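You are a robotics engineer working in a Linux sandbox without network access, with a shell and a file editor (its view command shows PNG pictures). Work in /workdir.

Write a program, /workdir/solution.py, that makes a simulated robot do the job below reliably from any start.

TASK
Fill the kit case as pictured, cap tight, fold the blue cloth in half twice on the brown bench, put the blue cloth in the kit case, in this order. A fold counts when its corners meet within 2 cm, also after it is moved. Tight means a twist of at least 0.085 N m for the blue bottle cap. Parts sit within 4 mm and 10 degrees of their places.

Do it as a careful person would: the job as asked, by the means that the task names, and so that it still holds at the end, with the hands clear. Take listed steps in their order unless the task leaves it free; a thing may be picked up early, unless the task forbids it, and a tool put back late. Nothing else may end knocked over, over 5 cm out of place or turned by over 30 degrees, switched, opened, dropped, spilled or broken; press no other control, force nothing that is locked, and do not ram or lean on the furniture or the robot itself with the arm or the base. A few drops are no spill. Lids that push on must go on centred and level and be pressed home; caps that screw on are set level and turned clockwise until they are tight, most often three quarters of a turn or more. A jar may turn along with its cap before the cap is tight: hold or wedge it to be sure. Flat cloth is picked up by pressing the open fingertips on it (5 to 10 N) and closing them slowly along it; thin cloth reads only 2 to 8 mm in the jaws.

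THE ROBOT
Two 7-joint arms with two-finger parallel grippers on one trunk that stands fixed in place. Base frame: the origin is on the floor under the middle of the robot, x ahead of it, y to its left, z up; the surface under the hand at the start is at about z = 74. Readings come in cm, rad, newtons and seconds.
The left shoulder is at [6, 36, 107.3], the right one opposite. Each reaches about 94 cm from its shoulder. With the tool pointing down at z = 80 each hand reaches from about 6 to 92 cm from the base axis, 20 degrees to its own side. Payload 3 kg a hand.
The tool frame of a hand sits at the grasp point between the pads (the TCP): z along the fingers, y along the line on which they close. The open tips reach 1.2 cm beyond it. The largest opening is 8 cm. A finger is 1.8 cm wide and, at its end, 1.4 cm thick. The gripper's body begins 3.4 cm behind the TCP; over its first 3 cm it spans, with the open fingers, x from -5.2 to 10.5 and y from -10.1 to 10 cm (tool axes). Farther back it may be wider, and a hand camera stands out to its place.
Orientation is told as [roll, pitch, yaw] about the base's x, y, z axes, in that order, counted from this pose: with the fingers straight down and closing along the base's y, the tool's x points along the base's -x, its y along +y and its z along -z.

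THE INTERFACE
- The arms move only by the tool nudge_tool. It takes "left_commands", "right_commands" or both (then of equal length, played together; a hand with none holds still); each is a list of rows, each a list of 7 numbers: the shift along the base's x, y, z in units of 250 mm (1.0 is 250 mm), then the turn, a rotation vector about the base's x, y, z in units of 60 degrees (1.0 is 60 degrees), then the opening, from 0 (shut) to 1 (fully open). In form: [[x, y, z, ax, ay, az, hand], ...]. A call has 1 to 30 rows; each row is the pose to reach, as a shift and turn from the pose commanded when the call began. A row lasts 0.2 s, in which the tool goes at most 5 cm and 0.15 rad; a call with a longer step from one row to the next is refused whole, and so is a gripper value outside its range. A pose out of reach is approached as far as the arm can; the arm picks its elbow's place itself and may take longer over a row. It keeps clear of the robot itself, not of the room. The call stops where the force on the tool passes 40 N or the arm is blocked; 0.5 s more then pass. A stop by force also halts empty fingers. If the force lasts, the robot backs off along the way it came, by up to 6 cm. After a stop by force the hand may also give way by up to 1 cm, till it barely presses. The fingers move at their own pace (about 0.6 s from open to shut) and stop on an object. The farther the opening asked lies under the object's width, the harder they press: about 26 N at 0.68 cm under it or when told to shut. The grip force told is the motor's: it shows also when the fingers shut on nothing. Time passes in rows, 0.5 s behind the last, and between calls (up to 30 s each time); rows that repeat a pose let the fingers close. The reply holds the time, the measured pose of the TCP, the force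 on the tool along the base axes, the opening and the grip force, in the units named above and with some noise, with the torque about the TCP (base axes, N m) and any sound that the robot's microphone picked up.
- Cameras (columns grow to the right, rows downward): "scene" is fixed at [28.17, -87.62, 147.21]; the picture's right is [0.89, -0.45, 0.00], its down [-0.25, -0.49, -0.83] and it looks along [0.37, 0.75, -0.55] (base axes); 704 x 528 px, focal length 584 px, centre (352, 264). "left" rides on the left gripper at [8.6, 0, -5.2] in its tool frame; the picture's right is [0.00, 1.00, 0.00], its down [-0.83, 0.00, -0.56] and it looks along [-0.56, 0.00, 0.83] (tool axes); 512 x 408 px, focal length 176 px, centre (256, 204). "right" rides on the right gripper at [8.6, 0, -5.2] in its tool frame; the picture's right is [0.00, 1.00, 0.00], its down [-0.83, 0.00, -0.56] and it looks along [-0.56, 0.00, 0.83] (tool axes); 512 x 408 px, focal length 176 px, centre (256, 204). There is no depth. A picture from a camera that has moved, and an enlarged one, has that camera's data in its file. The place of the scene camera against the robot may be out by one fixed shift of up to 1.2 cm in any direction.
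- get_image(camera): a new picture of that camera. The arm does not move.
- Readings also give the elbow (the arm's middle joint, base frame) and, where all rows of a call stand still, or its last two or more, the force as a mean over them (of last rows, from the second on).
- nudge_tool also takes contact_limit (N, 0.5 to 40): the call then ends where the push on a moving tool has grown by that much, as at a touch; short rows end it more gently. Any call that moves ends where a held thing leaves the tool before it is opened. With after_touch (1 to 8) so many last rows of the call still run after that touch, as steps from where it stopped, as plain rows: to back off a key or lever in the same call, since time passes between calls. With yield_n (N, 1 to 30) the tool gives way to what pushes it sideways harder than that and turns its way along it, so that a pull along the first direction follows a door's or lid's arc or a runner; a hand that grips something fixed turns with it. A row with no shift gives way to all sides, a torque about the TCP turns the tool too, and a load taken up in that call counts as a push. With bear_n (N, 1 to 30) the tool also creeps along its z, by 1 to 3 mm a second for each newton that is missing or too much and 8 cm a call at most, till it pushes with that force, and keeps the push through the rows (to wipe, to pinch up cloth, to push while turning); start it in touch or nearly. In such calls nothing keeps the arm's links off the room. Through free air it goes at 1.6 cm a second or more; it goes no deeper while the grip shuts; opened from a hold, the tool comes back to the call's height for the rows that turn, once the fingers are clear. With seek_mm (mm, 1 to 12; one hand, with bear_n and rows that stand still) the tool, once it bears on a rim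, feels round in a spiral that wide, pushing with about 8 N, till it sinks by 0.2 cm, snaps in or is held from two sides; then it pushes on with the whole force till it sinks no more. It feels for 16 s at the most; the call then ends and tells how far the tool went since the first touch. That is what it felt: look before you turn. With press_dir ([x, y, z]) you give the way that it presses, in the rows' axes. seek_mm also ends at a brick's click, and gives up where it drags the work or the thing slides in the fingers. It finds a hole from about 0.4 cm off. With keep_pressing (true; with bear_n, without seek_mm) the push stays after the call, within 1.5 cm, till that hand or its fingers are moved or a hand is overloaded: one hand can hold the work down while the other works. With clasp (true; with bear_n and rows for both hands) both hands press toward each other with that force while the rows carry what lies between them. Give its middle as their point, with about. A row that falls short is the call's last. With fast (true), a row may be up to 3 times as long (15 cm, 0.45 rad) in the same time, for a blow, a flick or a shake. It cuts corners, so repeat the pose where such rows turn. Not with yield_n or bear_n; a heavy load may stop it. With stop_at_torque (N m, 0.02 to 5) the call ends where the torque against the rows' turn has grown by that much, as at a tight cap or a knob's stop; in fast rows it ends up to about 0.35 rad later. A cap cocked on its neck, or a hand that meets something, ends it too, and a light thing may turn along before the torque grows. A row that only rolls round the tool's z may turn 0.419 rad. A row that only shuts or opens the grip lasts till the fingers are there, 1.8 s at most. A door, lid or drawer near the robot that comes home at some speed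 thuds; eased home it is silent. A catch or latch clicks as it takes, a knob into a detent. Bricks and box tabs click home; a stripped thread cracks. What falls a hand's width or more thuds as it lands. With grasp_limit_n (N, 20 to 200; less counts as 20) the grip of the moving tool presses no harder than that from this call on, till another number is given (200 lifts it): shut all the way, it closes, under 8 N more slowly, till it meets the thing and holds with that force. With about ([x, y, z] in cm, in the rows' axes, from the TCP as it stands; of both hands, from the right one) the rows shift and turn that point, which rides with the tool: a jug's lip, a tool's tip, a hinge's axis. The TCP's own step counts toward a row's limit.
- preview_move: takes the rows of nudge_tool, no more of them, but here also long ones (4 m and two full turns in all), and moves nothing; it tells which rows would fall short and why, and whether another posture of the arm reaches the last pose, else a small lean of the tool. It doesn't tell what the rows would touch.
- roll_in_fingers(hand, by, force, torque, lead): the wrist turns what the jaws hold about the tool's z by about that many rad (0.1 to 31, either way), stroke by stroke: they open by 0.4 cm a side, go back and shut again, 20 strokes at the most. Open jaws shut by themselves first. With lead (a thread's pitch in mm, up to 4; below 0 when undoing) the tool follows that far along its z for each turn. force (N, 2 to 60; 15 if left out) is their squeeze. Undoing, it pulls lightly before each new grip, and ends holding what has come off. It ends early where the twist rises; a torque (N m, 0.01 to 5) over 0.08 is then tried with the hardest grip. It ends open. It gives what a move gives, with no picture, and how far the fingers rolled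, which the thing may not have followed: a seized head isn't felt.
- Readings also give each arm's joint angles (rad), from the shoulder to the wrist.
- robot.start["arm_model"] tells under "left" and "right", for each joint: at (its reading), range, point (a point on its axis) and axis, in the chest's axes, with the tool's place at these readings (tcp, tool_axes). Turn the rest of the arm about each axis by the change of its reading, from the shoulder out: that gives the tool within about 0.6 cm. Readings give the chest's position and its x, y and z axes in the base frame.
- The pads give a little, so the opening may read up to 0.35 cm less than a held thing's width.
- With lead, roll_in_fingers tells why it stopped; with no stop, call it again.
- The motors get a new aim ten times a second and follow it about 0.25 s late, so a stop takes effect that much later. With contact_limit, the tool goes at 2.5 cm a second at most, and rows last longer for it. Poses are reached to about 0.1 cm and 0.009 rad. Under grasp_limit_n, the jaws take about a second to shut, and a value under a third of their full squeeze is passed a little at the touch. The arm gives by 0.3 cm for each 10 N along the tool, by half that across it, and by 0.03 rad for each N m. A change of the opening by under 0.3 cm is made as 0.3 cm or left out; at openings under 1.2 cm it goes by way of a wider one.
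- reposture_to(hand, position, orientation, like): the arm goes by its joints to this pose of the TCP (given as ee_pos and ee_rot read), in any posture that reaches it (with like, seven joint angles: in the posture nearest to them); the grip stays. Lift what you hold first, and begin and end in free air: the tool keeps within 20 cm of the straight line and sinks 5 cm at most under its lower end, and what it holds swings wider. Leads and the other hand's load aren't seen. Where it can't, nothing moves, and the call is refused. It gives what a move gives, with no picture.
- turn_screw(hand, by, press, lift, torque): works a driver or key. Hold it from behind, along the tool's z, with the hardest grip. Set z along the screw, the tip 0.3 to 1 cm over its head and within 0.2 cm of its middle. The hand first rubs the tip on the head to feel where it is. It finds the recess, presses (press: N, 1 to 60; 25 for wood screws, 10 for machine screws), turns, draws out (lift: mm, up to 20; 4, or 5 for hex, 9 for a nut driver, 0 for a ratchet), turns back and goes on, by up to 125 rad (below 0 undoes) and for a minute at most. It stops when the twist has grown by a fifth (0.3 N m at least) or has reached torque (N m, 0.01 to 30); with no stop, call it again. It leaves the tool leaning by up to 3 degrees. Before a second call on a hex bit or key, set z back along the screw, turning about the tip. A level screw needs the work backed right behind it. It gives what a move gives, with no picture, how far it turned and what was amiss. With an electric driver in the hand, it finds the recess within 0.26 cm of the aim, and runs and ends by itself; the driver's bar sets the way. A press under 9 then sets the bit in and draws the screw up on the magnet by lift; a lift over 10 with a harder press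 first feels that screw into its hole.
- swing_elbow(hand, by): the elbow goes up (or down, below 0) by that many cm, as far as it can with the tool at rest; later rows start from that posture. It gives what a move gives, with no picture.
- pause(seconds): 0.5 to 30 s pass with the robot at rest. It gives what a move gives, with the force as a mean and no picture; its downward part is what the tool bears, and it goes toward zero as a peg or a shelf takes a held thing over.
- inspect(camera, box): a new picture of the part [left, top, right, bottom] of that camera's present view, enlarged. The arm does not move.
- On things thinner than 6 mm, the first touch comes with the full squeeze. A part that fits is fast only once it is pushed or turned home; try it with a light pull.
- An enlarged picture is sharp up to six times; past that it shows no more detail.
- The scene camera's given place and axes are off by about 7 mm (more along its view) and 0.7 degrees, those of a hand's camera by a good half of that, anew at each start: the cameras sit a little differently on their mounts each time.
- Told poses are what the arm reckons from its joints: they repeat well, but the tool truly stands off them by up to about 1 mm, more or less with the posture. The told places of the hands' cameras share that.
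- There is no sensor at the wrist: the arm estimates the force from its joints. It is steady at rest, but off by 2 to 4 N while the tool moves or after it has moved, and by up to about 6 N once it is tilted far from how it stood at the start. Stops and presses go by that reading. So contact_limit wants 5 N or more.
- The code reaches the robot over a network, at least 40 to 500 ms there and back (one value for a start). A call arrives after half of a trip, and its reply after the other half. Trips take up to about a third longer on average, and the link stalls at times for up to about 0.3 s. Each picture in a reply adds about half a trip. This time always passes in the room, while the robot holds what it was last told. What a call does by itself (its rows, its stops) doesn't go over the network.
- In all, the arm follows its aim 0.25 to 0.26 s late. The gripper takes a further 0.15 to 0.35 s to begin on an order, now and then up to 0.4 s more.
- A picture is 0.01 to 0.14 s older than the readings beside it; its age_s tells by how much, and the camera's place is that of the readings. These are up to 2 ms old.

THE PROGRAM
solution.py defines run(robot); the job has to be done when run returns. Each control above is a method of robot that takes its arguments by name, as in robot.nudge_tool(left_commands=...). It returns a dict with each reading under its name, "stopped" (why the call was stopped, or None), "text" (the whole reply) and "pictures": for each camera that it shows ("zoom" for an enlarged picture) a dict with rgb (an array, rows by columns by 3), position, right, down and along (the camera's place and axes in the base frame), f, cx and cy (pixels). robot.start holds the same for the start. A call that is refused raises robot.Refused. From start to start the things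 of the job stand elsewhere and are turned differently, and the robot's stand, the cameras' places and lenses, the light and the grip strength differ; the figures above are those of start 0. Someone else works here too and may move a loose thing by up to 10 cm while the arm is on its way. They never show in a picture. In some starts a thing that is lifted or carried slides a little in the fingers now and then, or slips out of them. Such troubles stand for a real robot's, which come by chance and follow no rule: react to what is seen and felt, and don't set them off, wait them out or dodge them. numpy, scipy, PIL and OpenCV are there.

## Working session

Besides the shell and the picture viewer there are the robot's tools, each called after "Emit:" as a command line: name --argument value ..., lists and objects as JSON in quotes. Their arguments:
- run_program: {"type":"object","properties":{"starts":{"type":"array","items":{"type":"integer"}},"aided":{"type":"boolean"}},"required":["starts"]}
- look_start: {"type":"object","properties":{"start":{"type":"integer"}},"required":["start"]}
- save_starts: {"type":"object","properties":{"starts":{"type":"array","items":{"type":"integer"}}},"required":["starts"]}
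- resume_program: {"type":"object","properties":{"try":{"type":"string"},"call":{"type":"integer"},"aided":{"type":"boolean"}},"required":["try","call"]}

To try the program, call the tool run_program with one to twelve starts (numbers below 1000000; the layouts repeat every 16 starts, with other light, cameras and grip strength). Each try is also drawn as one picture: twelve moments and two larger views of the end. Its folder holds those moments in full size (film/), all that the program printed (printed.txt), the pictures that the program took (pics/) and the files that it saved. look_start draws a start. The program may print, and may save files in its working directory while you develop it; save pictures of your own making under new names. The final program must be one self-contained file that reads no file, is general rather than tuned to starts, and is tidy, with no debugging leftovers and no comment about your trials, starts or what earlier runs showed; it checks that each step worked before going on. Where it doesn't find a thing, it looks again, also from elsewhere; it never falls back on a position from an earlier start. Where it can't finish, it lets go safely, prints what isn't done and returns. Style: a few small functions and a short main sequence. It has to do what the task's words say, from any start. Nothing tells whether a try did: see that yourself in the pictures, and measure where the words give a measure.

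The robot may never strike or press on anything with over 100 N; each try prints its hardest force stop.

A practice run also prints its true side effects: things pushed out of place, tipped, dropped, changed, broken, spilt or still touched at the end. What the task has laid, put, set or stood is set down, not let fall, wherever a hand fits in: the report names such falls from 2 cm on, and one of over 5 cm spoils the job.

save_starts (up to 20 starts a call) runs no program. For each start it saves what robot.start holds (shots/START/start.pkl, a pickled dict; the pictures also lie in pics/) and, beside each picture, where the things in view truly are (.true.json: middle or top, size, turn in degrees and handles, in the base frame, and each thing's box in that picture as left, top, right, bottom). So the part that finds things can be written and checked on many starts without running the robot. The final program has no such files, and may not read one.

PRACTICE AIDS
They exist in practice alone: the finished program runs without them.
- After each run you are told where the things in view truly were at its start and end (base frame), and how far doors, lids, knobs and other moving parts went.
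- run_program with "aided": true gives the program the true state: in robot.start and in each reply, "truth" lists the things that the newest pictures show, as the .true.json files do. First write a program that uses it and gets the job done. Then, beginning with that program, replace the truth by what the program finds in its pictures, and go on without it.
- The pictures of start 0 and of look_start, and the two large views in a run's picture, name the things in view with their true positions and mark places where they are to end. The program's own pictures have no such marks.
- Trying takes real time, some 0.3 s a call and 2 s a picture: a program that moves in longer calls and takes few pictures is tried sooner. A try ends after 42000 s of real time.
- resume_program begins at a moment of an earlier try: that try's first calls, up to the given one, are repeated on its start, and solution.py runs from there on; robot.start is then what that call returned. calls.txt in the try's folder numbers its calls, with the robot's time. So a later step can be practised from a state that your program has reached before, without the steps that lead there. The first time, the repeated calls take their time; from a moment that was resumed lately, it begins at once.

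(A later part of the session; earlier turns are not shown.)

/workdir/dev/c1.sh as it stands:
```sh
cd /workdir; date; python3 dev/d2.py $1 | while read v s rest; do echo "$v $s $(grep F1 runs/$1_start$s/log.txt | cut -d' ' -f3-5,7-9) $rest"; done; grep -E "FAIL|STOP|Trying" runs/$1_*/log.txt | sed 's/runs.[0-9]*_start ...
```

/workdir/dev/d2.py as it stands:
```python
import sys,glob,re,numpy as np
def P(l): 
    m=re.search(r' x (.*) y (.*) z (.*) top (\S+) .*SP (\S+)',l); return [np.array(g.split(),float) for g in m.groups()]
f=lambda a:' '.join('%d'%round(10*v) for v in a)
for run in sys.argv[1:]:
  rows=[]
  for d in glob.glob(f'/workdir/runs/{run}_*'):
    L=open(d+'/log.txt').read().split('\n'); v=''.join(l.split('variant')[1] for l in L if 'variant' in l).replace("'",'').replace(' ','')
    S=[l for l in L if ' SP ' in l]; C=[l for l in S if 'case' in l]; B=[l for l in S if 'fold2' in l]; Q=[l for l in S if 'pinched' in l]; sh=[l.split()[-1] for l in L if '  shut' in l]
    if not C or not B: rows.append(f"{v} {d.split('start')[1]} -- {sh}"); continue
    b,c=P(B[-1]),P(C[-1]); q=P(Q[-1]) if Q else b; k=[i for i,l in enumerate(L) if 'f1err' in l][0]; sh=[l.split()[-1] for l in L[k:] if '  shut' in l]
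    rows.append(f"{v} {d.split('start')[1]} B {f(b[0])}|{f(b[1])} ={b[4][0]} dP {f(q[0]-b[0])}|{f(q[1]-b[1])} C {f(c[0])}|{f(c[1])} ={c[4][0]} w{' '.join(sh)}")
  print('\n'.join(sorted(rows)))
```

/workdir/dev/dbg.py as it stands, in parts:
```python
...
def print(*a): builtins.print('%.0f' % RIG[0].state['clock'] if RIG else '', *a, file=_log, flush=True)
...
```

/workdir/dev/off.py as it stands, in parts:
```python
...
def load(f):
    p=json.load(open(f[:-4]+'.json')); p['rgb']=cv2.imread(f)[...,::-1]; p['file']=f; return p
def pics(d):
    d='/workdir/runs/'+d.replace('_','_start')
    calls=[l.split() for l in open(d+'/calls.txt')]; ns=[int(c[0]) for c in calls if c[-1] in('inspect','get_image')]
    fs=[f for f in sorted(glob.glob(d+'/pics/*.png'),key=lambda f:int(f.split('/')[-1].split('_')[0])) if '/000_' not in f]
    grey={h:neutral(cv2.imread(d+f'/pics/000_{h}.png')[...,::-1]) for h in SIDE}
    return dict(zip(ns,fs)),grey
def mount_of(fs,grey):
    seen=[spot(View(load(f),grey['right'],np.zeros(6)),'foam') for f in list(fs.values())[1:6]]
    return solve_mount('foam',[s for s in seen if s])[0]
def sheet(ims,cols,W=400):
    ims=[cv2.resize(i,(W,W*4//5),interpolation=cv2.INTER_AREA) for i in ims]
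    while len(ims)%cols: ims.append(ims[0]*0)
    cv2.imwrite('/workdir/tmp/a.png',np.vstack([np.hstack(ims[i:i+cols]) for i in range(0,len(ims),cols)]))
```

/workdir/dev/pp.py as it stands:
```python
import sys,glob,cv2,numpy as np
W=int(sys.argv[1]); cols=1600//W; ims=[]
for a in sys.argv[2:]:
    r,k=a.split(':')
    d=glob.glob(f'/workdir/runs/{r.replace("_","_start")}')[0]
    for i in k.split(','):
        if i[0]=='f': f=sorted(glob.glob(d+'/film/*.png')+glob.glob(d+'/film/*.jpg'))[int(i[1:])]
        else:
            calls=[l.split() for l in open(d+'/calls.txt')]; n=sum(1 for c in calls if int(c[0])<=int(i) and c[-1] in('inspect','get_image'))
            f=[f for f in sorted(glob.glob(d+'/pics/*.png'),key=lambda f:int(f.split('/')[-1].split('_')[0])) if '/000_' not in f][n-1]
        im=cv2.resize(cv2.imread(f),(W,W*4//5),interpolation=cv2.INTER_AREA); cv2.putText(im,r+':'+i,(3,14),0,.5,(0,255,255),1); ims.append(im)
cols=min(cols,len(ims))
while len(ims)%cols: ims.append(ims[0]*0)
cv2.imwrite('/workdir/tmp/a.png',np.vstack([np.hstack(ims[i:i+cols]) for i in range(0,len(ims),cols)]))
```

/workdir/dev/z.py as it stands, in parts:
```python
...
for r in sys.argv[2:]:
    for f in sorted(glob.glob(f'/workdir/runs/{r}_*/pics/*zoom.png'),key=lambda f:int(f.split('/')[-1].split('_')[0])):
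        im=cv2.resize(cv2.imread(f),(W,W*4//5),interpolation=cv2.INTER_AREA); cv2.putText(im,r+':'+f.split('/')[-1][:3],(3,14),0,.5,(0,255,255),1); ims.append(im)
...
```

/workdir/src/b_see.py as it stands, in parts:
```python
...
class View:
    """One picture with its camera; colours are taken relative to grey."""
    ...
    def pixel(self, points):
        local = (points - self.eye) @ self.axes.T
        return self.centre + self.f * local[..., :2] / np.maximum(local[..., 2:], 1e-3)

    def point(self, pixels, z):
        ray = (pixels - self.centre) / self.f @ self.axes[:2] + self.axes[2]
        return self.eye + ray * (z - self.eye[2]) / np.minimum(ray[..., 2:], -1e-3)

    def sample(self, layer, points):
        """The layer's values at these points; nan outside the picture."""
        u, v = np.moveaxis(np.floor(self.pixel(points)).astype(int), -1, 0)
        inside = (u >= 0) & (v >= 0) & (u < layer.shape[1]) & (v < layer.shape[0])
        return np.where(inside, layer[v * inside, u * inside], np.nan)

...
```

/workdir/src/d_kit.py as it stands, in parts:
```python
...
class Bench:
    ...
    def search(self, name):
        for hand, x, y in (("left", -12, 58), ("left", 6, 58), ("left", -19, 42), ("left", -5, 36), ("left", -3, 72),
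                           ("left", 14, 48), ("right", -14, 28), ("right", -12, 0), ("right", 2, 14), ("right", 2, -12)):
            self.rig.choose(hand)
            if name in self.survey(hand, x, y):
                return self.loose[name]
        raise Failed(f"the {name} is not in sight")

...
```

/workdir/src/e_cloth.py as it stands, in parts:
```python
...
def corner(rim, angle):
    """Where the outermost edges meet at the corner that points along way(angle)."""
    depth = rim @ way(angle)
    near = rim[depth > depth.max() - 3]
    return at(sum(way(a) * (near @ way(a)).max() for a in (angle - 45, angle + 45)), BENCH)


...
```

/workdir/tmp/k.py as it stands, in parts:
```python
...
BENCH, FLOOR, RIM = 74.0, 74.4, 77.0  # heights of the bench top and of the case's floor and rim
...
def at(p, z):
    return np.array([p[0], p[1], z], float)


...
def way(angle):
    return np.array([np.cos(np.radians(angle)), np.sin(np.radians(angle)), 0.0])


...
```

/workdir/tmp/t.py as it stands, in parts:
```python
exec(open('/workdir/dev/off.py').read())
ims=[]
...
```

```bash
cd /workdir; sh dev/c1.sh 155; grep TIDY runs/155_*/log.txt | sed 's/runs.155_start//; s/.log.txt:[0-9]*//'; grep -v F1 runs/155_start1/log.txt | cut -c1-150; grep CLOSE runs/155_*/log.txt | sed 's/runs.155_start//; s/.log.txt:[0-9]* CLOSE//' | awk '{printf "%s%s ", $1,$2}'; grep inspect runs/155_start1/calls.txt | tail -12 | cut -d' ' -f1 | xargs
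```

```text
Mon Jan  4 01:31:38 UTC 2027
1 FAILED the cloth does not lie as it should
0 TIDY z 0.37 0.37 f 3.5 2.5 shift 10 9 moved x 10 10 10 9 y 9 10 10 11 case 0 0 SP 1.6
10 TIDY z 0.38 0.39 f 1.3 0.6 shift 13 16 moved x 14 13 14 12 y 16 16 16 18 case 0 0 SP 2.2
12 TIDY z 0.40 0.39 f 1.2 1.4 shift 12 9 moved x 11 11 10 9 y 9 10 11 10 case 0 0 SP 2.1
13 TIDY z 0.31 0.32 f 2.3 1.4 shift 0 10 moved x -2 -2 1 34 y 9 9 10 45 case 0 0 SP 10.2
16 TIDY z 0.33 0.41 f 1.8 0.8 shift 0 10 moved x -1 -1 -1 0 y 4 4 4 8 case 0 0 SP 1.2
17 TIDY z 0.45 0.48 f 2.3 1.2 shift 0 10 moved x 1 1 1 2 y 5 4 4 9 case 0 0 SP 1.1
20 TIDY z 0.38 0.45 f 3.5 1.8 shift 0 10 moved x 0 0 -1 -1 y 9 9 10 10 case 0 0 SP 0.9
26 TIDY z 0.36 0.44 f 1.4 0.0 shift 7 17 moved x 3 3 2 7 y 6 7 6 19 case 0 0 SP 0.9
28 TIDY z 0.34 0.42 f 3.3 0.8 shift 0 10 moved x 1 0 0 1 y 5 4 4 7 case 0 0 SP 0.9
29 TIDY z 0.38 0.49 f 2.6 0.5 shift 1 15 moved x 0 0 0 2 y 1 1 2 14 case 0 0 SP 1.0
4 TIDY z 0.44 0.42 f 1.6 1.4 shift 0 10 moved x 1 1 1 1 y 11 10 10 11 case 0 0 SP 0.6
76 variant 0
106   shut #52 right 0.23
122   shut #59 left 0.19
134 LAY 4 2 3 1
160 f1err [ 0.8 -0.2  1.1] [0.1 1.2 0.1] [15.9 30.9]
189   shut #86 left 0.87
201   shut #95 UNJAM u0.99
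239 FAILED the cloth does not lie as it should
0#112 0#120 10#115 10#123 12#123 12#131 13#117 13#125 16#111 16#119 17#121 17#129 20#112 20#120 26#118 26#126 28#112 28#120 29#110 29#118 4#119 4#127 64 73 77 79 81 103 105 107 109 111 113 115Traceback (most recent call last):
  File "/workdir/dev/d2.py", line 11, in <module>
    b,c=P(B[-1]),P(C[-1]); q=P(Q[-1]) if Q else b; k=[i for i,l in enumerate(L) if 'f1err' in l][0]; sh=[l.split()[-1] for l in L[k:] if '  shut' in l]
                 ~^^^^^^^
  File "/workdir/dev/d2.py", line 3, in P
    m=re.search(r' x (.*) y (.*) z (.*) top (\S+) .*SP (\S+)',l); return [np.array(g.split(),float) for g in m.groups()]
                                                                                                             ^^^^^^^^
AttributeError: 'NoneType' object has no attribute 'groups'
```

```bash
cd /workdir; sed -i "s/S=\[l for l in L if ' SP ' in l\]/S=[l for l in L if ' SP ' in l and 'TIDY' not in l]/" dev/d2.py; sh dev/c1.sh 155; python3 dev/pp.py 400 155_1:73,79,81,103 155_13:117,125 155_10:115 155_26:118 155_0:112 155_12:123 155_16:111 155_4:119
```

```text
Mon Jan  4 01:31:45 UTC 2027
0 0 L 11 -3 R 8 4 B 0 6 0|2 5 -2 =1.1 dP -1 -3 -11|-1 0 -6 C -3 -2 -12|-1 -3 -10 =1.6 w0.36 0.65
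0 1 L 8 -2 R 1 12 -- ['0.23', '0.19', '0.87', 'u0.99']
0 10 L 9 -2 R 10 3 B 0 5 -3|2 5 -6 =1.4 dP -1 -2 -8|-1 0 -3 C -3 -1 -14|-2 -2 -17 =2.2 w0.32 0.4
0 12 L 7 -1 R 5 6 B 5 0 -2|1 -2 -6 =1.2 dP -2 -2 -12|1 0 -2 C -4 -6 -15|0 -5 -11 =1.9 w0.41 1.31 u0.34
0 13 L 7 -2 R 4 4 B -5 -2 -2|0 -1 -6 =0.9 dP 0 -1 1|0 0 10 C -5 -1 -1|-1 0 3 =0.8 w0.49 0.46
0 4 L 5 -7 R 6 8 B 6 6 1|-1 2 -6 =0.9 dP -2 -2 2|1 4 14 C 3 3 -1|0 1 2 =0.6 w0.44 0.63
1 16 L 7 -5 R 9 2 B -2 2 -1|-1 3 -5 =0.9 dP -1 -1 5|0 1 15 C 0 8 6|0 3 5 =0.9 w0.37 0.6
1 17 L 6 -6 R 9 3 B -3 4 -2|-1 5 -3 =1.2 dP 0 -2 2|0 1 10 C -2 4 1|-1 0 3 =0.6 w0.5 0.42
1 20 L 6 -3 R 4 2 B -5 0 -3|0 6 -4 =1.1 dP -1 -1 1|0 -1 10 C -6 1 1|0 1 5 =0.9 w0.34 0.62
1 26 L 9 -6 R 9 3 B -1 4 -2|-2 4 -4 =1.1 dP -1 -1 -5|3 2 -5 C 3 6 -4|-2 -2 -18 =1.9 w0.34 0.43
1 28 L 6 -5 R 11 3 B -2 5 0|0 4 -5 =1.1 dP -1 -3 -1|0 2 12 C -4 2 -1|-1 -1 3 =0.6 w0.33 0.4
1 29 L 6 -5 R 7 3 B -5 2 -1|-2 2 -5 =1.1 dP 0 1 -4|2 2 -6 C 1 9 2|-2 0 -16 =1.7 w0.44 0.41
1 FAILED the cloth does not lie as it should
```

View /workdir/tmp/a.png

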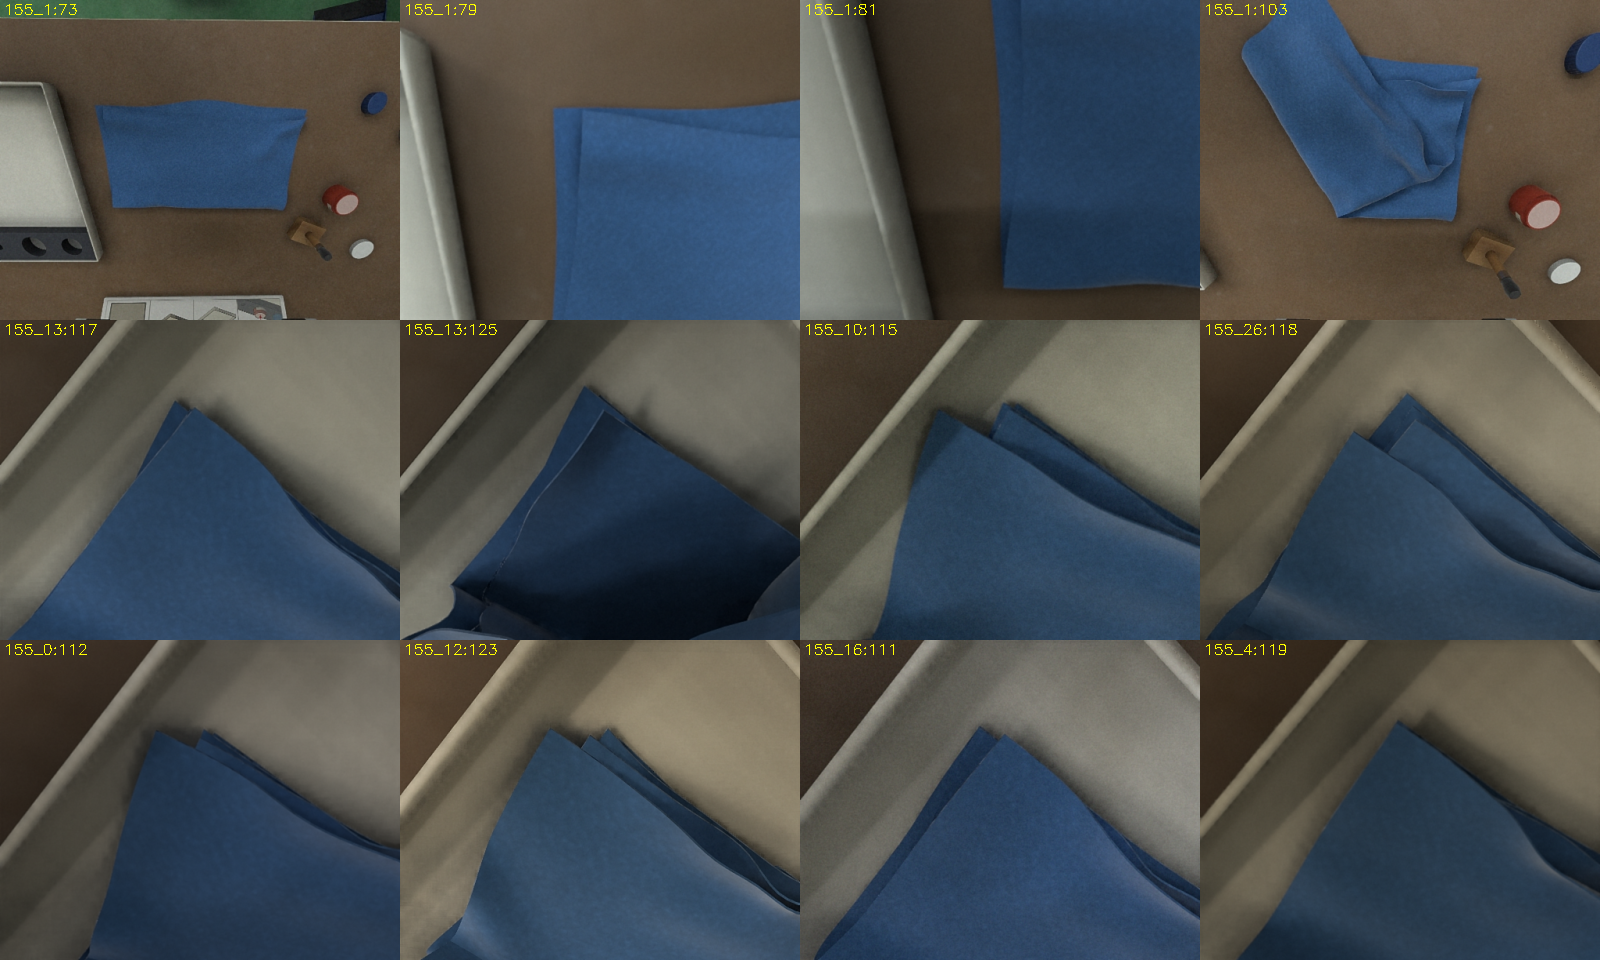

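```bash
cd /workdir; cat dev/off.py; ls runs/155_start0/pics | tail -8; cat runs/155_start0/pics/$(ls runs/155_start0/pics | grep -v true | grep json | tail -1) | head -c 900; for r in 146 147 148 149 150 151 152 153 154 155; do echo $r $(ls runs/${r}_*/pics/*.png 2>/dev/null | wc -l); done
```

```text
import glob,json,sys,os
_src=''.join(open('/workdir/src/'+f).read() for f in ('a_head.py','b_see.py','c_rig.py','d_kit.py','e_cloth.py'))
exec(_src)
np.set_printoptions(precision=2,suppress=True,linewidth=200)
def load(f):
    p=json.load(open(f[:-4]+'.json')); p['rgb']=cv2.imread(f)[...,::-1]; p['file']=f; return p
def pics(d):
    d='/workdir/runs/'+d.replace('_','_start')
    calls=[l.split() for l in open(d+'/calls.txt')]; ns=[int(c[0]) for c in calls if c[-1] in('inspect','get_image')]
    fs=[f for f in sorted(glob.glob(d+'/pics/*.png'),key=lambda f:int(f.split('/')[-1].split('_')[0])) if '/000_' not in f]
    grey={h:neutral(cv2.imread(d+f'/pics/000_{h}.png')[...,::-1]) for h in SIDE}
    return dict(zip(ns,fs)),grey
def mount_of(fs,grey):
    seen=[spot(View(load(f),grey['right'],np.zeros(6)),'foam') for f in list(fs.values())[1:6]]
    return solve_mount('foam',[s for s in seen if s])[0]
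def sheet(ims,cols,W=400):
    ims=[cv2.resize(i,(W,W*4//5),interpolation=cv2.INTER_AREA) for i in ims]
    while len(ims)%cols: ims.append(ims[0]*0)
    cv2.imwrite('/workdir/tmp/a.png',np.vstack([np.hstack(ims[i:i+cols]) for i in range(0,len(ims),cols)]))
131_zoom.json
131_zoom.png
140_zoom.json
140_zoom.png
143_zoom.json
143_zoom.png
152_zoom.json
152_zoom.png
{"position": [36.35, -10.18, 90.17], "right": [0.713, 0.7011, -0.001], "down": [0.5789, -0.5878, 0.5652], "along": [0.3957, -0.4035, -0.825], "f": 724.2, "cx": 396.1, "cy": 305.0, "age_s": 0.022}146 8
147 8
148 428
149 427
150 350
151 733
152 319
153 430
154 439
155 446
```

```bash
cd /workdir; cat > dev/n1.py <<'E'
exec(open('/workdir/dev/off.py').read())
import re,pickle
rows=[]
for r in (148,149,150,151,152,153,154,155):
  for d in sorted(glob.glob(f'/workdir/runs/{r}_*')):
    k=d.split('/')[-1].replace('start',''); L=[l for l in open(d+'/log.txt') if ' case ' in l and ' SP ' in l and 'TIDY' not in l]
    if not L: continue
    t=float(L[-1].split()[0]); fs,grey=pics(k)
    calls={int(l.split()[0]):float(l.split()[1]) for l in open(d+'/calls.txt')}
    if not fs: continue
    n=min(fs,key=lambda n:abs(calls[n]-t))
    view=View(load(fs[n]),grey['right'],np.zeros(6))
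    mask = cv2.morphologyEx(np.uint8(view.masks["blue"] & (view.warm < -0.25)), cv2.MORPH_OPEN, np.ones((3, 3)))
    rim=max([view.point(c[:,0]+.5,BENCH+.9) for c in cv2.findContours(mask, cv2.RETR_EXTERNAL, cv2.CHAIN_APPROX_NONE)[0]],key=area)
    m=re.search(r' x (.*) y (.*) z (.*) top (\S+) .*SP (\S+)',L[-1]); g=[np.array(x.split(),float) for x in m.groups()]
    rows.append((k,n,rim,g))
pickle.dump(rows,open('/workdir/tmp/rims.pkl','wb'))
E
python3 dev/n1.py; cat > dev/n2.py <<'E'
exec(open('/workdir/dev/off.py').read())
import pickle
out=[]
for k,n,rim,g in pickle.load(open('/workdir/tmp/rims.pkl','rb')):
    yaw=(cv2.minAreaRect(np.float32(rim[:,:2]))[2]+45)%90-45
    depth=rim@way(yaw+135); near=rim[depth>depth.max()-2.5]
    a,b=(near[(near@way(yaw+t)).argmax()] for t in (168,120)); s=b-a
    c=np.c_[np.r_[0,g[0]],np.r_[0,g[1]]]; ts=c[:3].mean(0)-c[3]
    out.append((s[1],'%s:%d seen %d %d true %d %d SP %.1f'%(k,n,*(10*s[:2]).round(),*(10*ts).round(),g[4][0]),g[4][0],ts[1]))
print(len(out)); print('\n'.join(o[1] for o in sorted(out) if o[0]>0.55 or o[2]>1.6 or o[3]>0.8))
E
python3 dev/n2.py
```

```text
71
148_132:114 seen 0 0 true -2 11 SP 1.4
149_157:105 seen 0 0 true 2 16 SP 1.8
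149_163:121 seen 0 0 true 0 12 SP 1.5
149_172:115 seen 0 0 true 2 13 SP 1.6
153_13:115 seen 0 0 true 2 14 SP 1.6
155_29:108 seen 0 0 true 1 15 SP 1.7
155_0:110 seen 0 1 true 10 9 SP 1.6
148_138:117 seen 1 1 true 3 11 SP 1.8
153_17:120 seen 1 1 true -9 9 SP 2.0
148_128:114 seen 0 1 true 4 17 SP 2.4
149_147:122 seen 1 1 true 5 16 SP 1.9
148_112:105 seen 1 1 true 2 14 SP 1.8
149_160:112 seen 2 2 true 3 9 SP 1.7
148_115:126 seen 4 3 true -9 9 SP 1.7
148_141:112 seen 2 4 true -52 108 SP 12.8
148_116:114 seen 5 4 true -3 14 SP 1.7
155_16:109 seen 6 6 true -3 -4 SP 0.9
151_286:449 seen 4 6 true -2 -5 SP 0.7
154_4:118 seen 5 6 true -4 -4 SP 0.8
154_13:115 seen 9 6 true -4 -3 SP 1.2
154_16:111 seen 7 6 true -3 -4 SP 1.0
149_154:115 seen 7 7 true 11 7 SP 1.8
151_288:422 seen 6 8 true -4 -5 SP 1.2
153_0:110 seen 0 8 true 4 7 SP 1.5
151_297:604 seen 9 9 true -4 -6 SP 1.4
153_12:109 seen 1 10 true 5 11 SP 1.8
155_12:121 seen 12 10 true 12 9 SP 1.9
151_296:316 seen 7 11 true 10 10 SP 2.2
148_131:117 seen 3 11 true 5 12 SP 1.7
153_10:119 seen 1 14 true 6 15 SP 2.0
148_140:111 seen 11 15 true 13 16 SP 2.4
155_10:113 seen 14 16 true 13 16 SP 2.2
151_284:385 seen 14 16 true 8 5 SP 2.0
151_293:515 seen 10 16 true 8 6 SP 1.8
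153_28:112 seen 6 17 true 10 17 SP 2.4
151_287:315 seen 22 17 true 2 18 SP 3.2
155_26:116 seen 5 17 true 7 17 SP 1.9
154_20:120 seen 7 18 true 8 17 SP 2.5
149_144:109 seen 8 19 true 7 16 SP 2.0
154_12:108 seen 14 19 true 16 20 SP 2.8
153_21:119 seen 10 19 true 1 2 SP 2.1
151_285:362 seen 5 20 true -2 -14 SP 2.1
149_148:107 seen 5 20 true 0 -12 SP 2.0
```

```bash
cd /workdir; cat > dev/n3.py <<'E'
exec(open('/workdir/dev/off.py').read())
import re
from scipy.ndimage import median_filter
ims=[]
def top_tip(view, inside, angle):
    rays = inside + np.array([way(angle + a) for a in np.arange(-50, 50, 0.5)])[:, None] * np.arange(1, 7, 0.04)[:, None]
    shade = cv2.blur(np.nan_to_num(np.log(view.sample(view.light, rays))), (3, 5))
    step = abs(shade[:, 4:] - shade[:, :-4]) > TH
    first = median_filter(step.argmax(1), 11)+3
    return rays[np.arange(len(rays)), first]
TH=float(sys.argv[1])
for d in sorted(glob.glob(f'/workdir/runs/155_*')):
    k=d.split('/')[-1].replace('start',''); fs,grey=pics(k); mount=mount_of(fs,grey)
    for l in open(d+'/log.txt'):
        if 'CLOSE' not in l: continue
        n=int(l.split()[2][1:]); c=np.array(eval(l[l.index('[['):l.index(']]')+2])); yaw=0
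        if c[:,2].max()>77: continue
        view=View(load(fs[n]),grey['right'],mount)
        mask = cv2.morphologyEx(np.uint8(view.masks["blue"] & (view.warm < -0.25)), cv2.MORPH_OPEN, np.ones((3, 3)))
        rim=max([view.point(q[:,0]+.5,BENCH+.9) for q in cv2.findContours(mask, cv2.RETR_EXTERNAL, cv2.CHAIN_APPROX_NONE)[0]],key=area)
        inside=at(corner(rim,135)-4.5*way(135),BENCH+.9)
        top=top_tip(view,inside,135); T=top[(top@way(135)).argmax()]
        print(k,n,((T-c[3])[:2]*10).round(),end='; ')
        im=cv2.imread(fs[n])
        for p in view.pixel(top): cv2.circle(im,tuple(p.astype(int)),1,(0,255,255),-1)
        cv2.circle(im,tuple(view.pixel(c[3]).astype(int)),6,(0,0,255),2); ims.append(im[60:400,170:600])
sheet(ims,7,228)
E
python3 dev/n3.py 0.06
```

```text
155_0 112 [2. 2.]; 155_0 120 [2. 1.]; 155_10 115 [9. 3.]; 155_10 123 [1. 1.]; 155_12 123 [2. 1.]; 155_12 131 [ 3. -1.]; 155_13 117 [ 1. -2.]; 155_16 111 [-0. -4.]; 155_16 119 [-0. -2.]; 155_17 121 [ 1. -5.]; 155_17 129 [-0. -2.]; 155_20 112 [ 1. -1.]; 155_20 120 [ 1. -1.]; 155_26 118 [ 0. -0.]; 155_26 126 [ 2. -2.]; 155_28 112 [ 0. -4.]; 155_28 120 [-0. -4.]; 155_29 110 [ 1. -2.]; 155_29 118 [ 1. -1.]; 155_4 119 [ 3. -2.]; 155_4 127 [ 3. -2.]; 
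```

View /workdir/tmp/a.png

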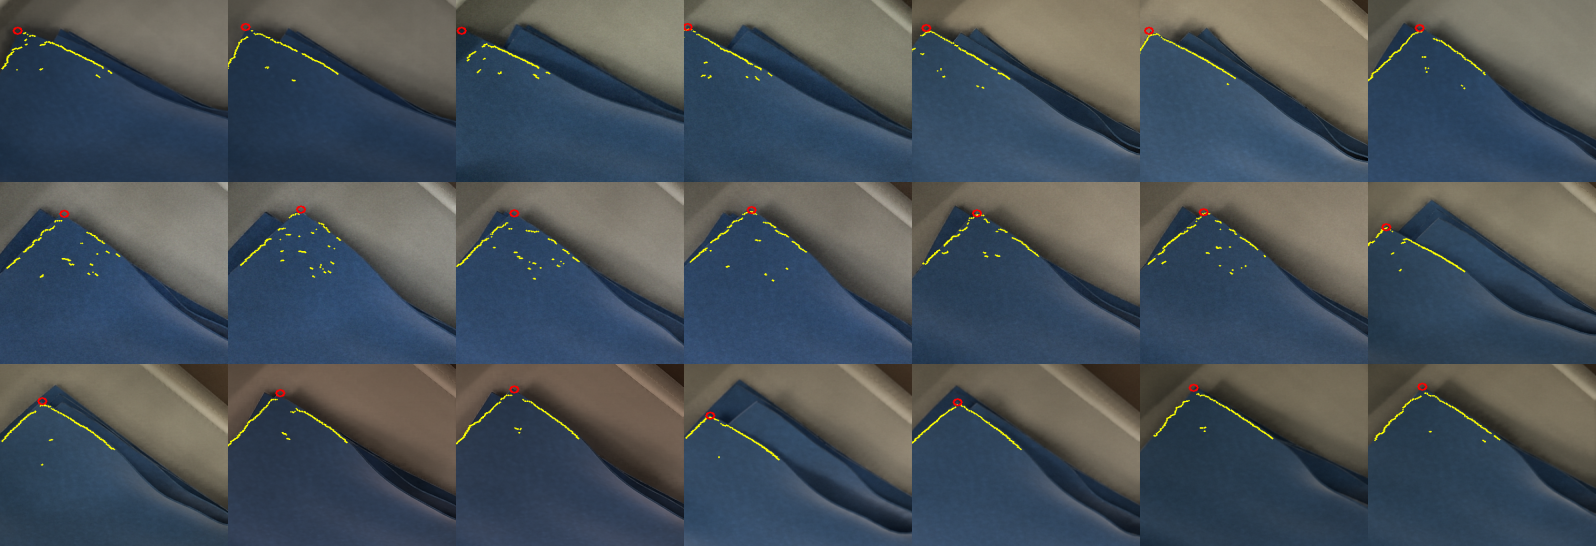

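```bash
cd /workdir; cat > dev/n4.py <<'E'
exec(open('/workdir/dev/off.py').read())
import pickle
from scipy.ndimage import median_filter
def top_tip(view, inside, angle):
    rays = inside + np.array([way(angle + a) for a in np.arange(-50, 50, 0.5)])[:, None] * np.arange(1, 7, 0.04)[:, None]
    shade = cv2.blur(np.nan_to_num(np.log(view.sample(view.light, rays))), (3, 7))
    step = (abs(shade[:, 5:] - shade[:, :-5]) > TH) | (view.sample(view.warm, rays[:,3:-2]) > -0.25)
    top = rays[np.arange(len(rays)), median_filter(step.argmax(1), 11)+3]
    return top
out=[]; ims=[]
for k,n,rim,g in pickle.load(open('/workdir/tmp/rims.pkl','rb')):
    fs,grey=pics(k); view=View(load(fs[n]),grey['right'],np.zeros(6))
    yaw=(cv2.minAreaRect(np.float32(rim[:,:2]))[2]+45)%90-45
    depth=rim@way(yaw+135); near=rim[depth>depth.max()-2.5]
    tips=[near[(near@way(yaw+t)).argmax()] for t in (160,120)]
    c=np.c_[np.r_[0,g[0]],np.r_[0,g[1]]]; ts=max(c[:3]-c[3],key=np.linalg.norm); S=[]
    for TH in (0.05,0.11,0.08):
        top=top_tip(view,at(corner(rim,yaw+135)-4.5*way(yaw+135),BENCH+.9),yaw+135); T=top[(top@way(yaw+135)).argmax()]
        s=max(tips-T,key=np.linalg.norm); S.append('%d %d'%tuple((10*s[:2]).round()))
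    if np.linalg.norm(s[:2]-ts)>0.8 and max(np.linalg.norm(s),np.linalg.norm(ts))>1.3:
        im=cv2.imread(fs[n])
        for p in view.pixel(top): im[int(p[1]),int(p[0])]=(0,255,255)
        u,v=view.pixel(T).astype(int); im=cv2.resize(im[max(v-40,0):v+80,max(u-90,0):u+60],(250,200)); cv2.putText(im,k,(3,14),0,.5,(0,255,255),1); ims.append(im)
    out.append((np.linalg.norm(s),'%s seen %s true %d %d SP %.1f'%(k,'|'.join(S),*(10*ts).round(),g[4][0]),g[4][0]))
print('\n'.join(o[1] for o in sorted(out) if o[0]>1.1 or o[2]>1.7)); sheet(ims,6,250)
E
python3 dev/n4.py
```

```text
151_285 seen -1 2|-1 2|-1 2 true -6 -20 SP 2.1
149_148 seen -2 2|-1 2|-1 2 true -6 -19 SP 2.0
149_154 seen 5 7|6 6|5 7 true 16 8 SP 1.8
153_12 seen 0 10|1 9|1 10 true 12 12 SP 1.8
153_17 seen -15 6|-4 -1|-10 0 true -16 8 SP 2.0
148_138 seen -4 10|-4 9|-4 9 true 13 12 SP 1.8
151_296 seen 5 10|7 9|6 9 true 18 11 SP 2.2
149_172 seen -5 11|-4 10|-4 10 true 10 13 SP 1.6
148_131 seen 0 11|2 11|1 11 true 11 13 SP 1.7
148_132 seen -6 10|-6 10|-6 10 true -5 11 SP 1.4
153_13 seen -5 11|-5 10|-5 10 true 6 15 SP 1.6
149_163 seen -5 11|-10 4|-5 11 true -4 13 SP 1.5
151_297 seen -10 -7|-9 -8|-10 -7 true -10 -8 SP 1.4
148_112 seen -6 11|-5 10|-6 11 true 12 14 SP 1.8
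153_10 seen 0 13|1 13|1 13 true 10 16 SP 2.0
148_128 seen -3 17|-1 12|-1 13 true 14 18 SP 2.4
153_21 seen 3 13|3 12|3 13 true 5 12 SP 2.1
148_115 seen -12 7|-1 6|-12 7 true -12 9 SP 1.7
149_157 seen -2 14|-2 13|-2 14 true 8 16 SP 1.8
149_147 seen -1 14|-1 14|-1 14 true 12 15 SP 1.9
149_144 seen 6 18|-7 -15|-7 -13 true 7 19 SP 2.0
148_141 seen -9 17|-3 14|-4 15 true -52 115 SP 12.8
155_12 seen 11 11|11 10|11 10 true 15 11 SP 1.9
153_28 seen 4 16|6 15|6 16 true 16 18 SP 2.4
148_140 seen 10 15|10 14|10 14 true 15 18 SP 2.4
151_287 seen 13 25|10 13|10 14 true 13 28 SP 3.2
155_26 seen 3 17|3 17|3 17 true 10 16 SP 1.9
151_293 seen 9 16|9 15|9 16 true 10 15 SP 1.8
154_20 seen 5 19|-7 -13|5 18 true 15 18 SP 2.5
151_284 seen 12 16|12 16|13 16 true 14 14 SP 2.0
155_10 seen 6 12|14 15|14 15 true 14 17 SP 2.2
154_12 seen 14 20|14 18|14 19 true 18 21 SP 2.8
```

View /workdir/tmp/a.png

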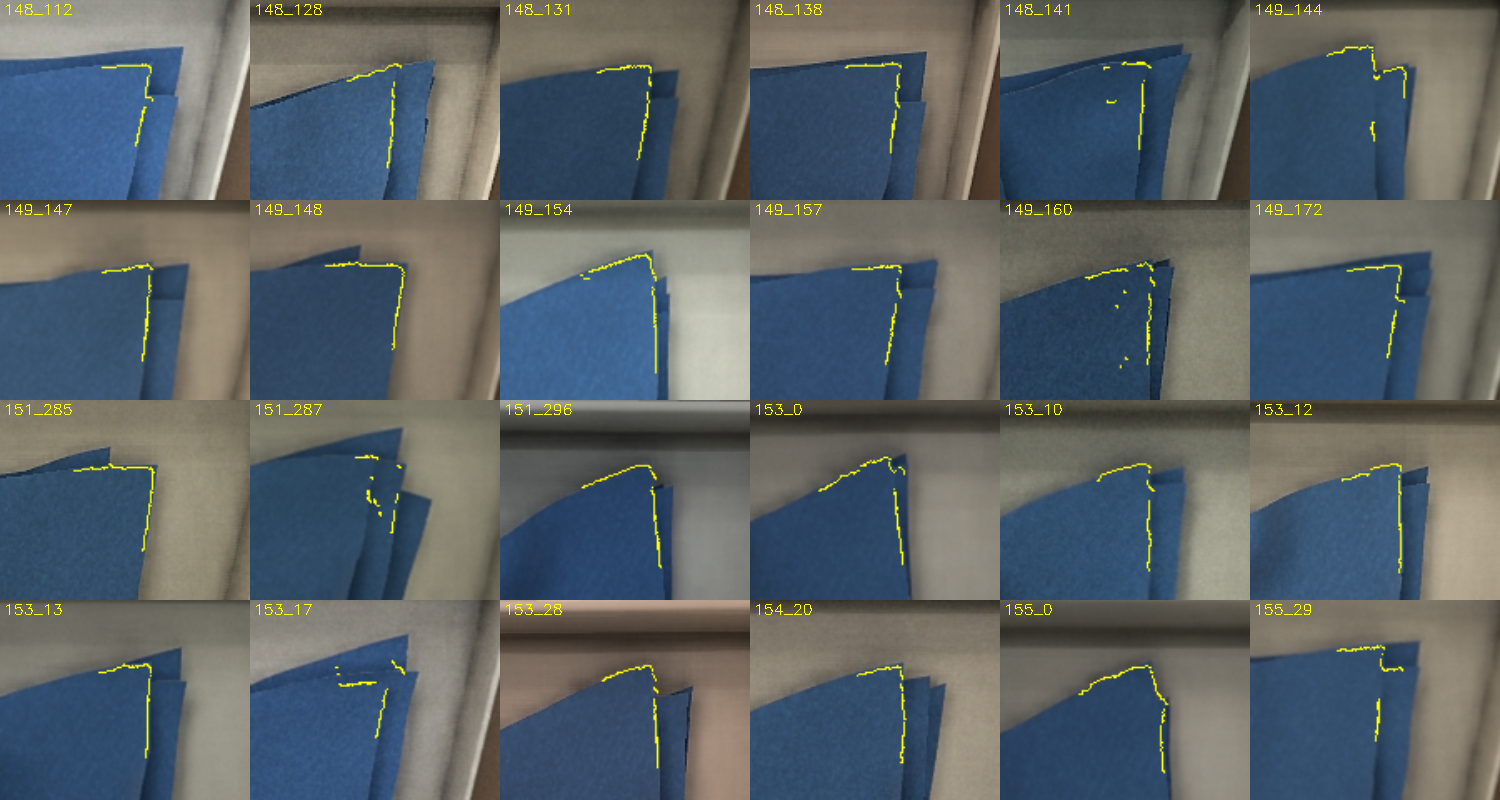

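```bash
cd /workdir; cat > dev/n5.py <<'E'
exec(open('/workdir/dev/off.py').read())
import pickle
def shortfall(view, tip, yaw):
    backs = np.arange(3.5, -0.5, -0.04)
    lines = tip + np.arange(1, 2.6, 0.04)[:, None, None] * way(yaw) - np.outer(backs, way(yaw + 90))
    shade = cv2.blur(np.log(view.sample(view.light, lines)), (3, 7))
    steps = abs(shade[:, 5:] - shade[:, :-5]) > TH
    return np.median((steps * backs[5:]).max(1))
out=[]
for k,n,rim,g in pickle.load(open('/workdir/tmp/rims.pkl','rb')):
    fs,grey=pics(k); view=View(load(fs[n]),grey['right'],np.zeros(6))
    yaw=(cv2.minAreaRect(np.float32(rim[:,:2]))[2]+45)%90-45
    c=np.c_[np.r_[0,g[0]],np.r_[0,g[1]]]; ts=c[:3,1].max()-c[3,1]; S=[]
    for TH in (0.05,0.07,0.1): S.append(shortfall(view,at(corner(rim,yaw+135),BENCH+.9),yaw))
    out.append((round(S[1],1),'%s %d/%d/%d t%d =%.1f;'%(k[1:],*(10*np.array(S)).round(),round(10*ts),g[4][0])))
print(' '.join(o[1] for o in sorted(out)))
E
python3 dev/n5.py
```

```text
48_122 1/1/1 t-2 =1.0; 48_124 2/1/1 t1 =1.0; 48_125 1/1/1 t-1 =0.7; 49_148 1/1/1 t-4 =2.0; 49_156 2/1/1 t-1 =0.5; 49_164 1/1/1 t-1 =1.1; 49_170 29/1/1 t-2 =0.8; 51_285 1/1/0 t-3 =2.1; 51_286 1/1/1 t-4 =0.7; 51_288 1/1/1 t-4 =1.2; 51_289 1/1/1 t1 =1.2; 51_290 1/1/1 t-2 =0.8; 51_294 1/1/0 t-1 =0.6; 51_295 1/1/1 t1 =0.7; 51_297 1/1/1 t-4 =1.4; 53_16 2/1/1 t-2 =1.3; 53_20 1/1/1 t0 =1.2; 53_29 1/1/1 t-1 =1.1; 53_4 1/1/1 t-2 =0.9; 54_0 1/1/1 t-2 =0.7; 54_1 2/1/1 t2 =0.9; 54_10 1/1/1 t-2 =0.7; 54_13 1/1/1 t-2 =1.2; 54_16 2/1/1 t-2 =1.0; 54_28 1/1/1 t-3 =0.9; 54_29 2/1/1 t0 =0.9; 54_4 2/1/1 t-3 =0.8; 55_13 1/1/1 t-3 =0.8; 55_16 1/1/1 t-2 =0.9; 55_17 1/1/1 t-3 =0.6; 55_20 1/1/0 t-4 =0.9; 55_28 1/1/1 t-3 =0.6; 55_4 1/1/0 t-1 =0.6; 49_173 2/2/1 t-2 =0.6; 54_26 2/2/1 t1 =0.6; 49_144 16/3/3 t19 =2.0; 55_0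 3/3/2 t10 =1.6; 49_154 5/5/5 t8 =1.8; 53_0 5/5/4 t8 =1.5; 53_26 5/5/5 t7 =1.3; 51_296 7/7/7 t11 =2.2; 54_17 7/7/6 t8 =1.6; 55_12 7/7/3 t11 =1.9; 49_160 18/8/8 t11 =1.7; 55_10 11/10/10 t17 =2.2; 48_115 12/11/11 t10 =1.7; 53_12 11/11/11 t12 =1.8; 53_17 12/11/11 t11 =2.0; 48_138 12/12/12 t12 =1.8; 49_163 12/12/12 t13 =1.5; 48_112 13/13/13 t14 =1.8; 48_131 13/13/12 t13 =1.7; 48_132 13/13/12 t12 =1.4; 48_140 13/13/10 t18 =2.4; 49_172 14/13/13 t13 =1.6; 53_21 13/13/13 t12 =2.1; 51_293 14/14/13 t15 =1.8; 53_10 15/14/14 t16 =2.0; 53_13 14/14/14 t15 =1.6; 53_28 14/14/14 t18 =2.4; 48_116 15/15/15 t15 =1.7; 48_128 15/15/15 t18 =2.4; 49_147 15/15/15 t17 =1.9; 49_157 15/15/15 t16 =1.8; 51_284 15/15/15 t14 =2.0; 54_12 16/15/14 t21 =2.8; 55_26 15/15/14 t18 =1.9; 55_29 15/15/15 t16 =1.7; 54_20 16/16/16 t19 =2.5; 48_141 17/17/17 t115 =12.8; 51_287 26/26/25 t28 =3.2;
```

```bash
cd /workdir; python3 - <<'E'
import glob,re
for f in sorted(glob.glob('runs/1[0-5]*/log.txt')):
    L=open(f).read().split('\n')
    for i,l in enumerate(L):
        if 'UNJAM' in l:
            st=sum('f1err' in x for x in L[:i])>0; st+=sum('fold2' in x for x in L[:i])>0
            a=L[i-1].split(); 
            if 'shut' not in L[i-1]: continue
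            n=(int(l.split()[2][1:])-int(a[2][1:]))//3
            sp=[x.split()[-1] for x in L if ' SP ' in x and ('fold2' in x or 'case' in x)][-2:]
            print(st,f.split('/')[1].replace('start',''),a[-1],'x%d'%n,l.split()[-1],*sp,'FAIL' if any('FAIL' in x for x in L) else '')
E
```

```text
1 123_42 1.15 x1 u0.28 9.1 3.1 
1 123_45 0.96 x1 u0.26 1.5 7.0 
1 123_53 0.83 x1 u0.25 2.1 1.6 
1 123_60 1.02 x1 u0.24 1.8 1.8 
1 123_61 1.04 x1 u0.23 1.7 4.2 
1 132_36 1.07 x1 u0.26 3.5 4.3 
1 132_42 0.99 x1 u0.25 1.7 1.5 
1 148_115 0.79 x1 u0.26 1.6 1.7 
1 148_124 1.06 x1 u0.32 1.4 1.0 
1 148_141 0.94 x3 u0.22 12.6 12.8 
2 151_285 1.3 x1 u0.5 1.8 2.1 
1 155_1 0.87 x3 u0.99 FAIL
2 155_12 1.31 x2 u0.34 1.9 2.1 
```

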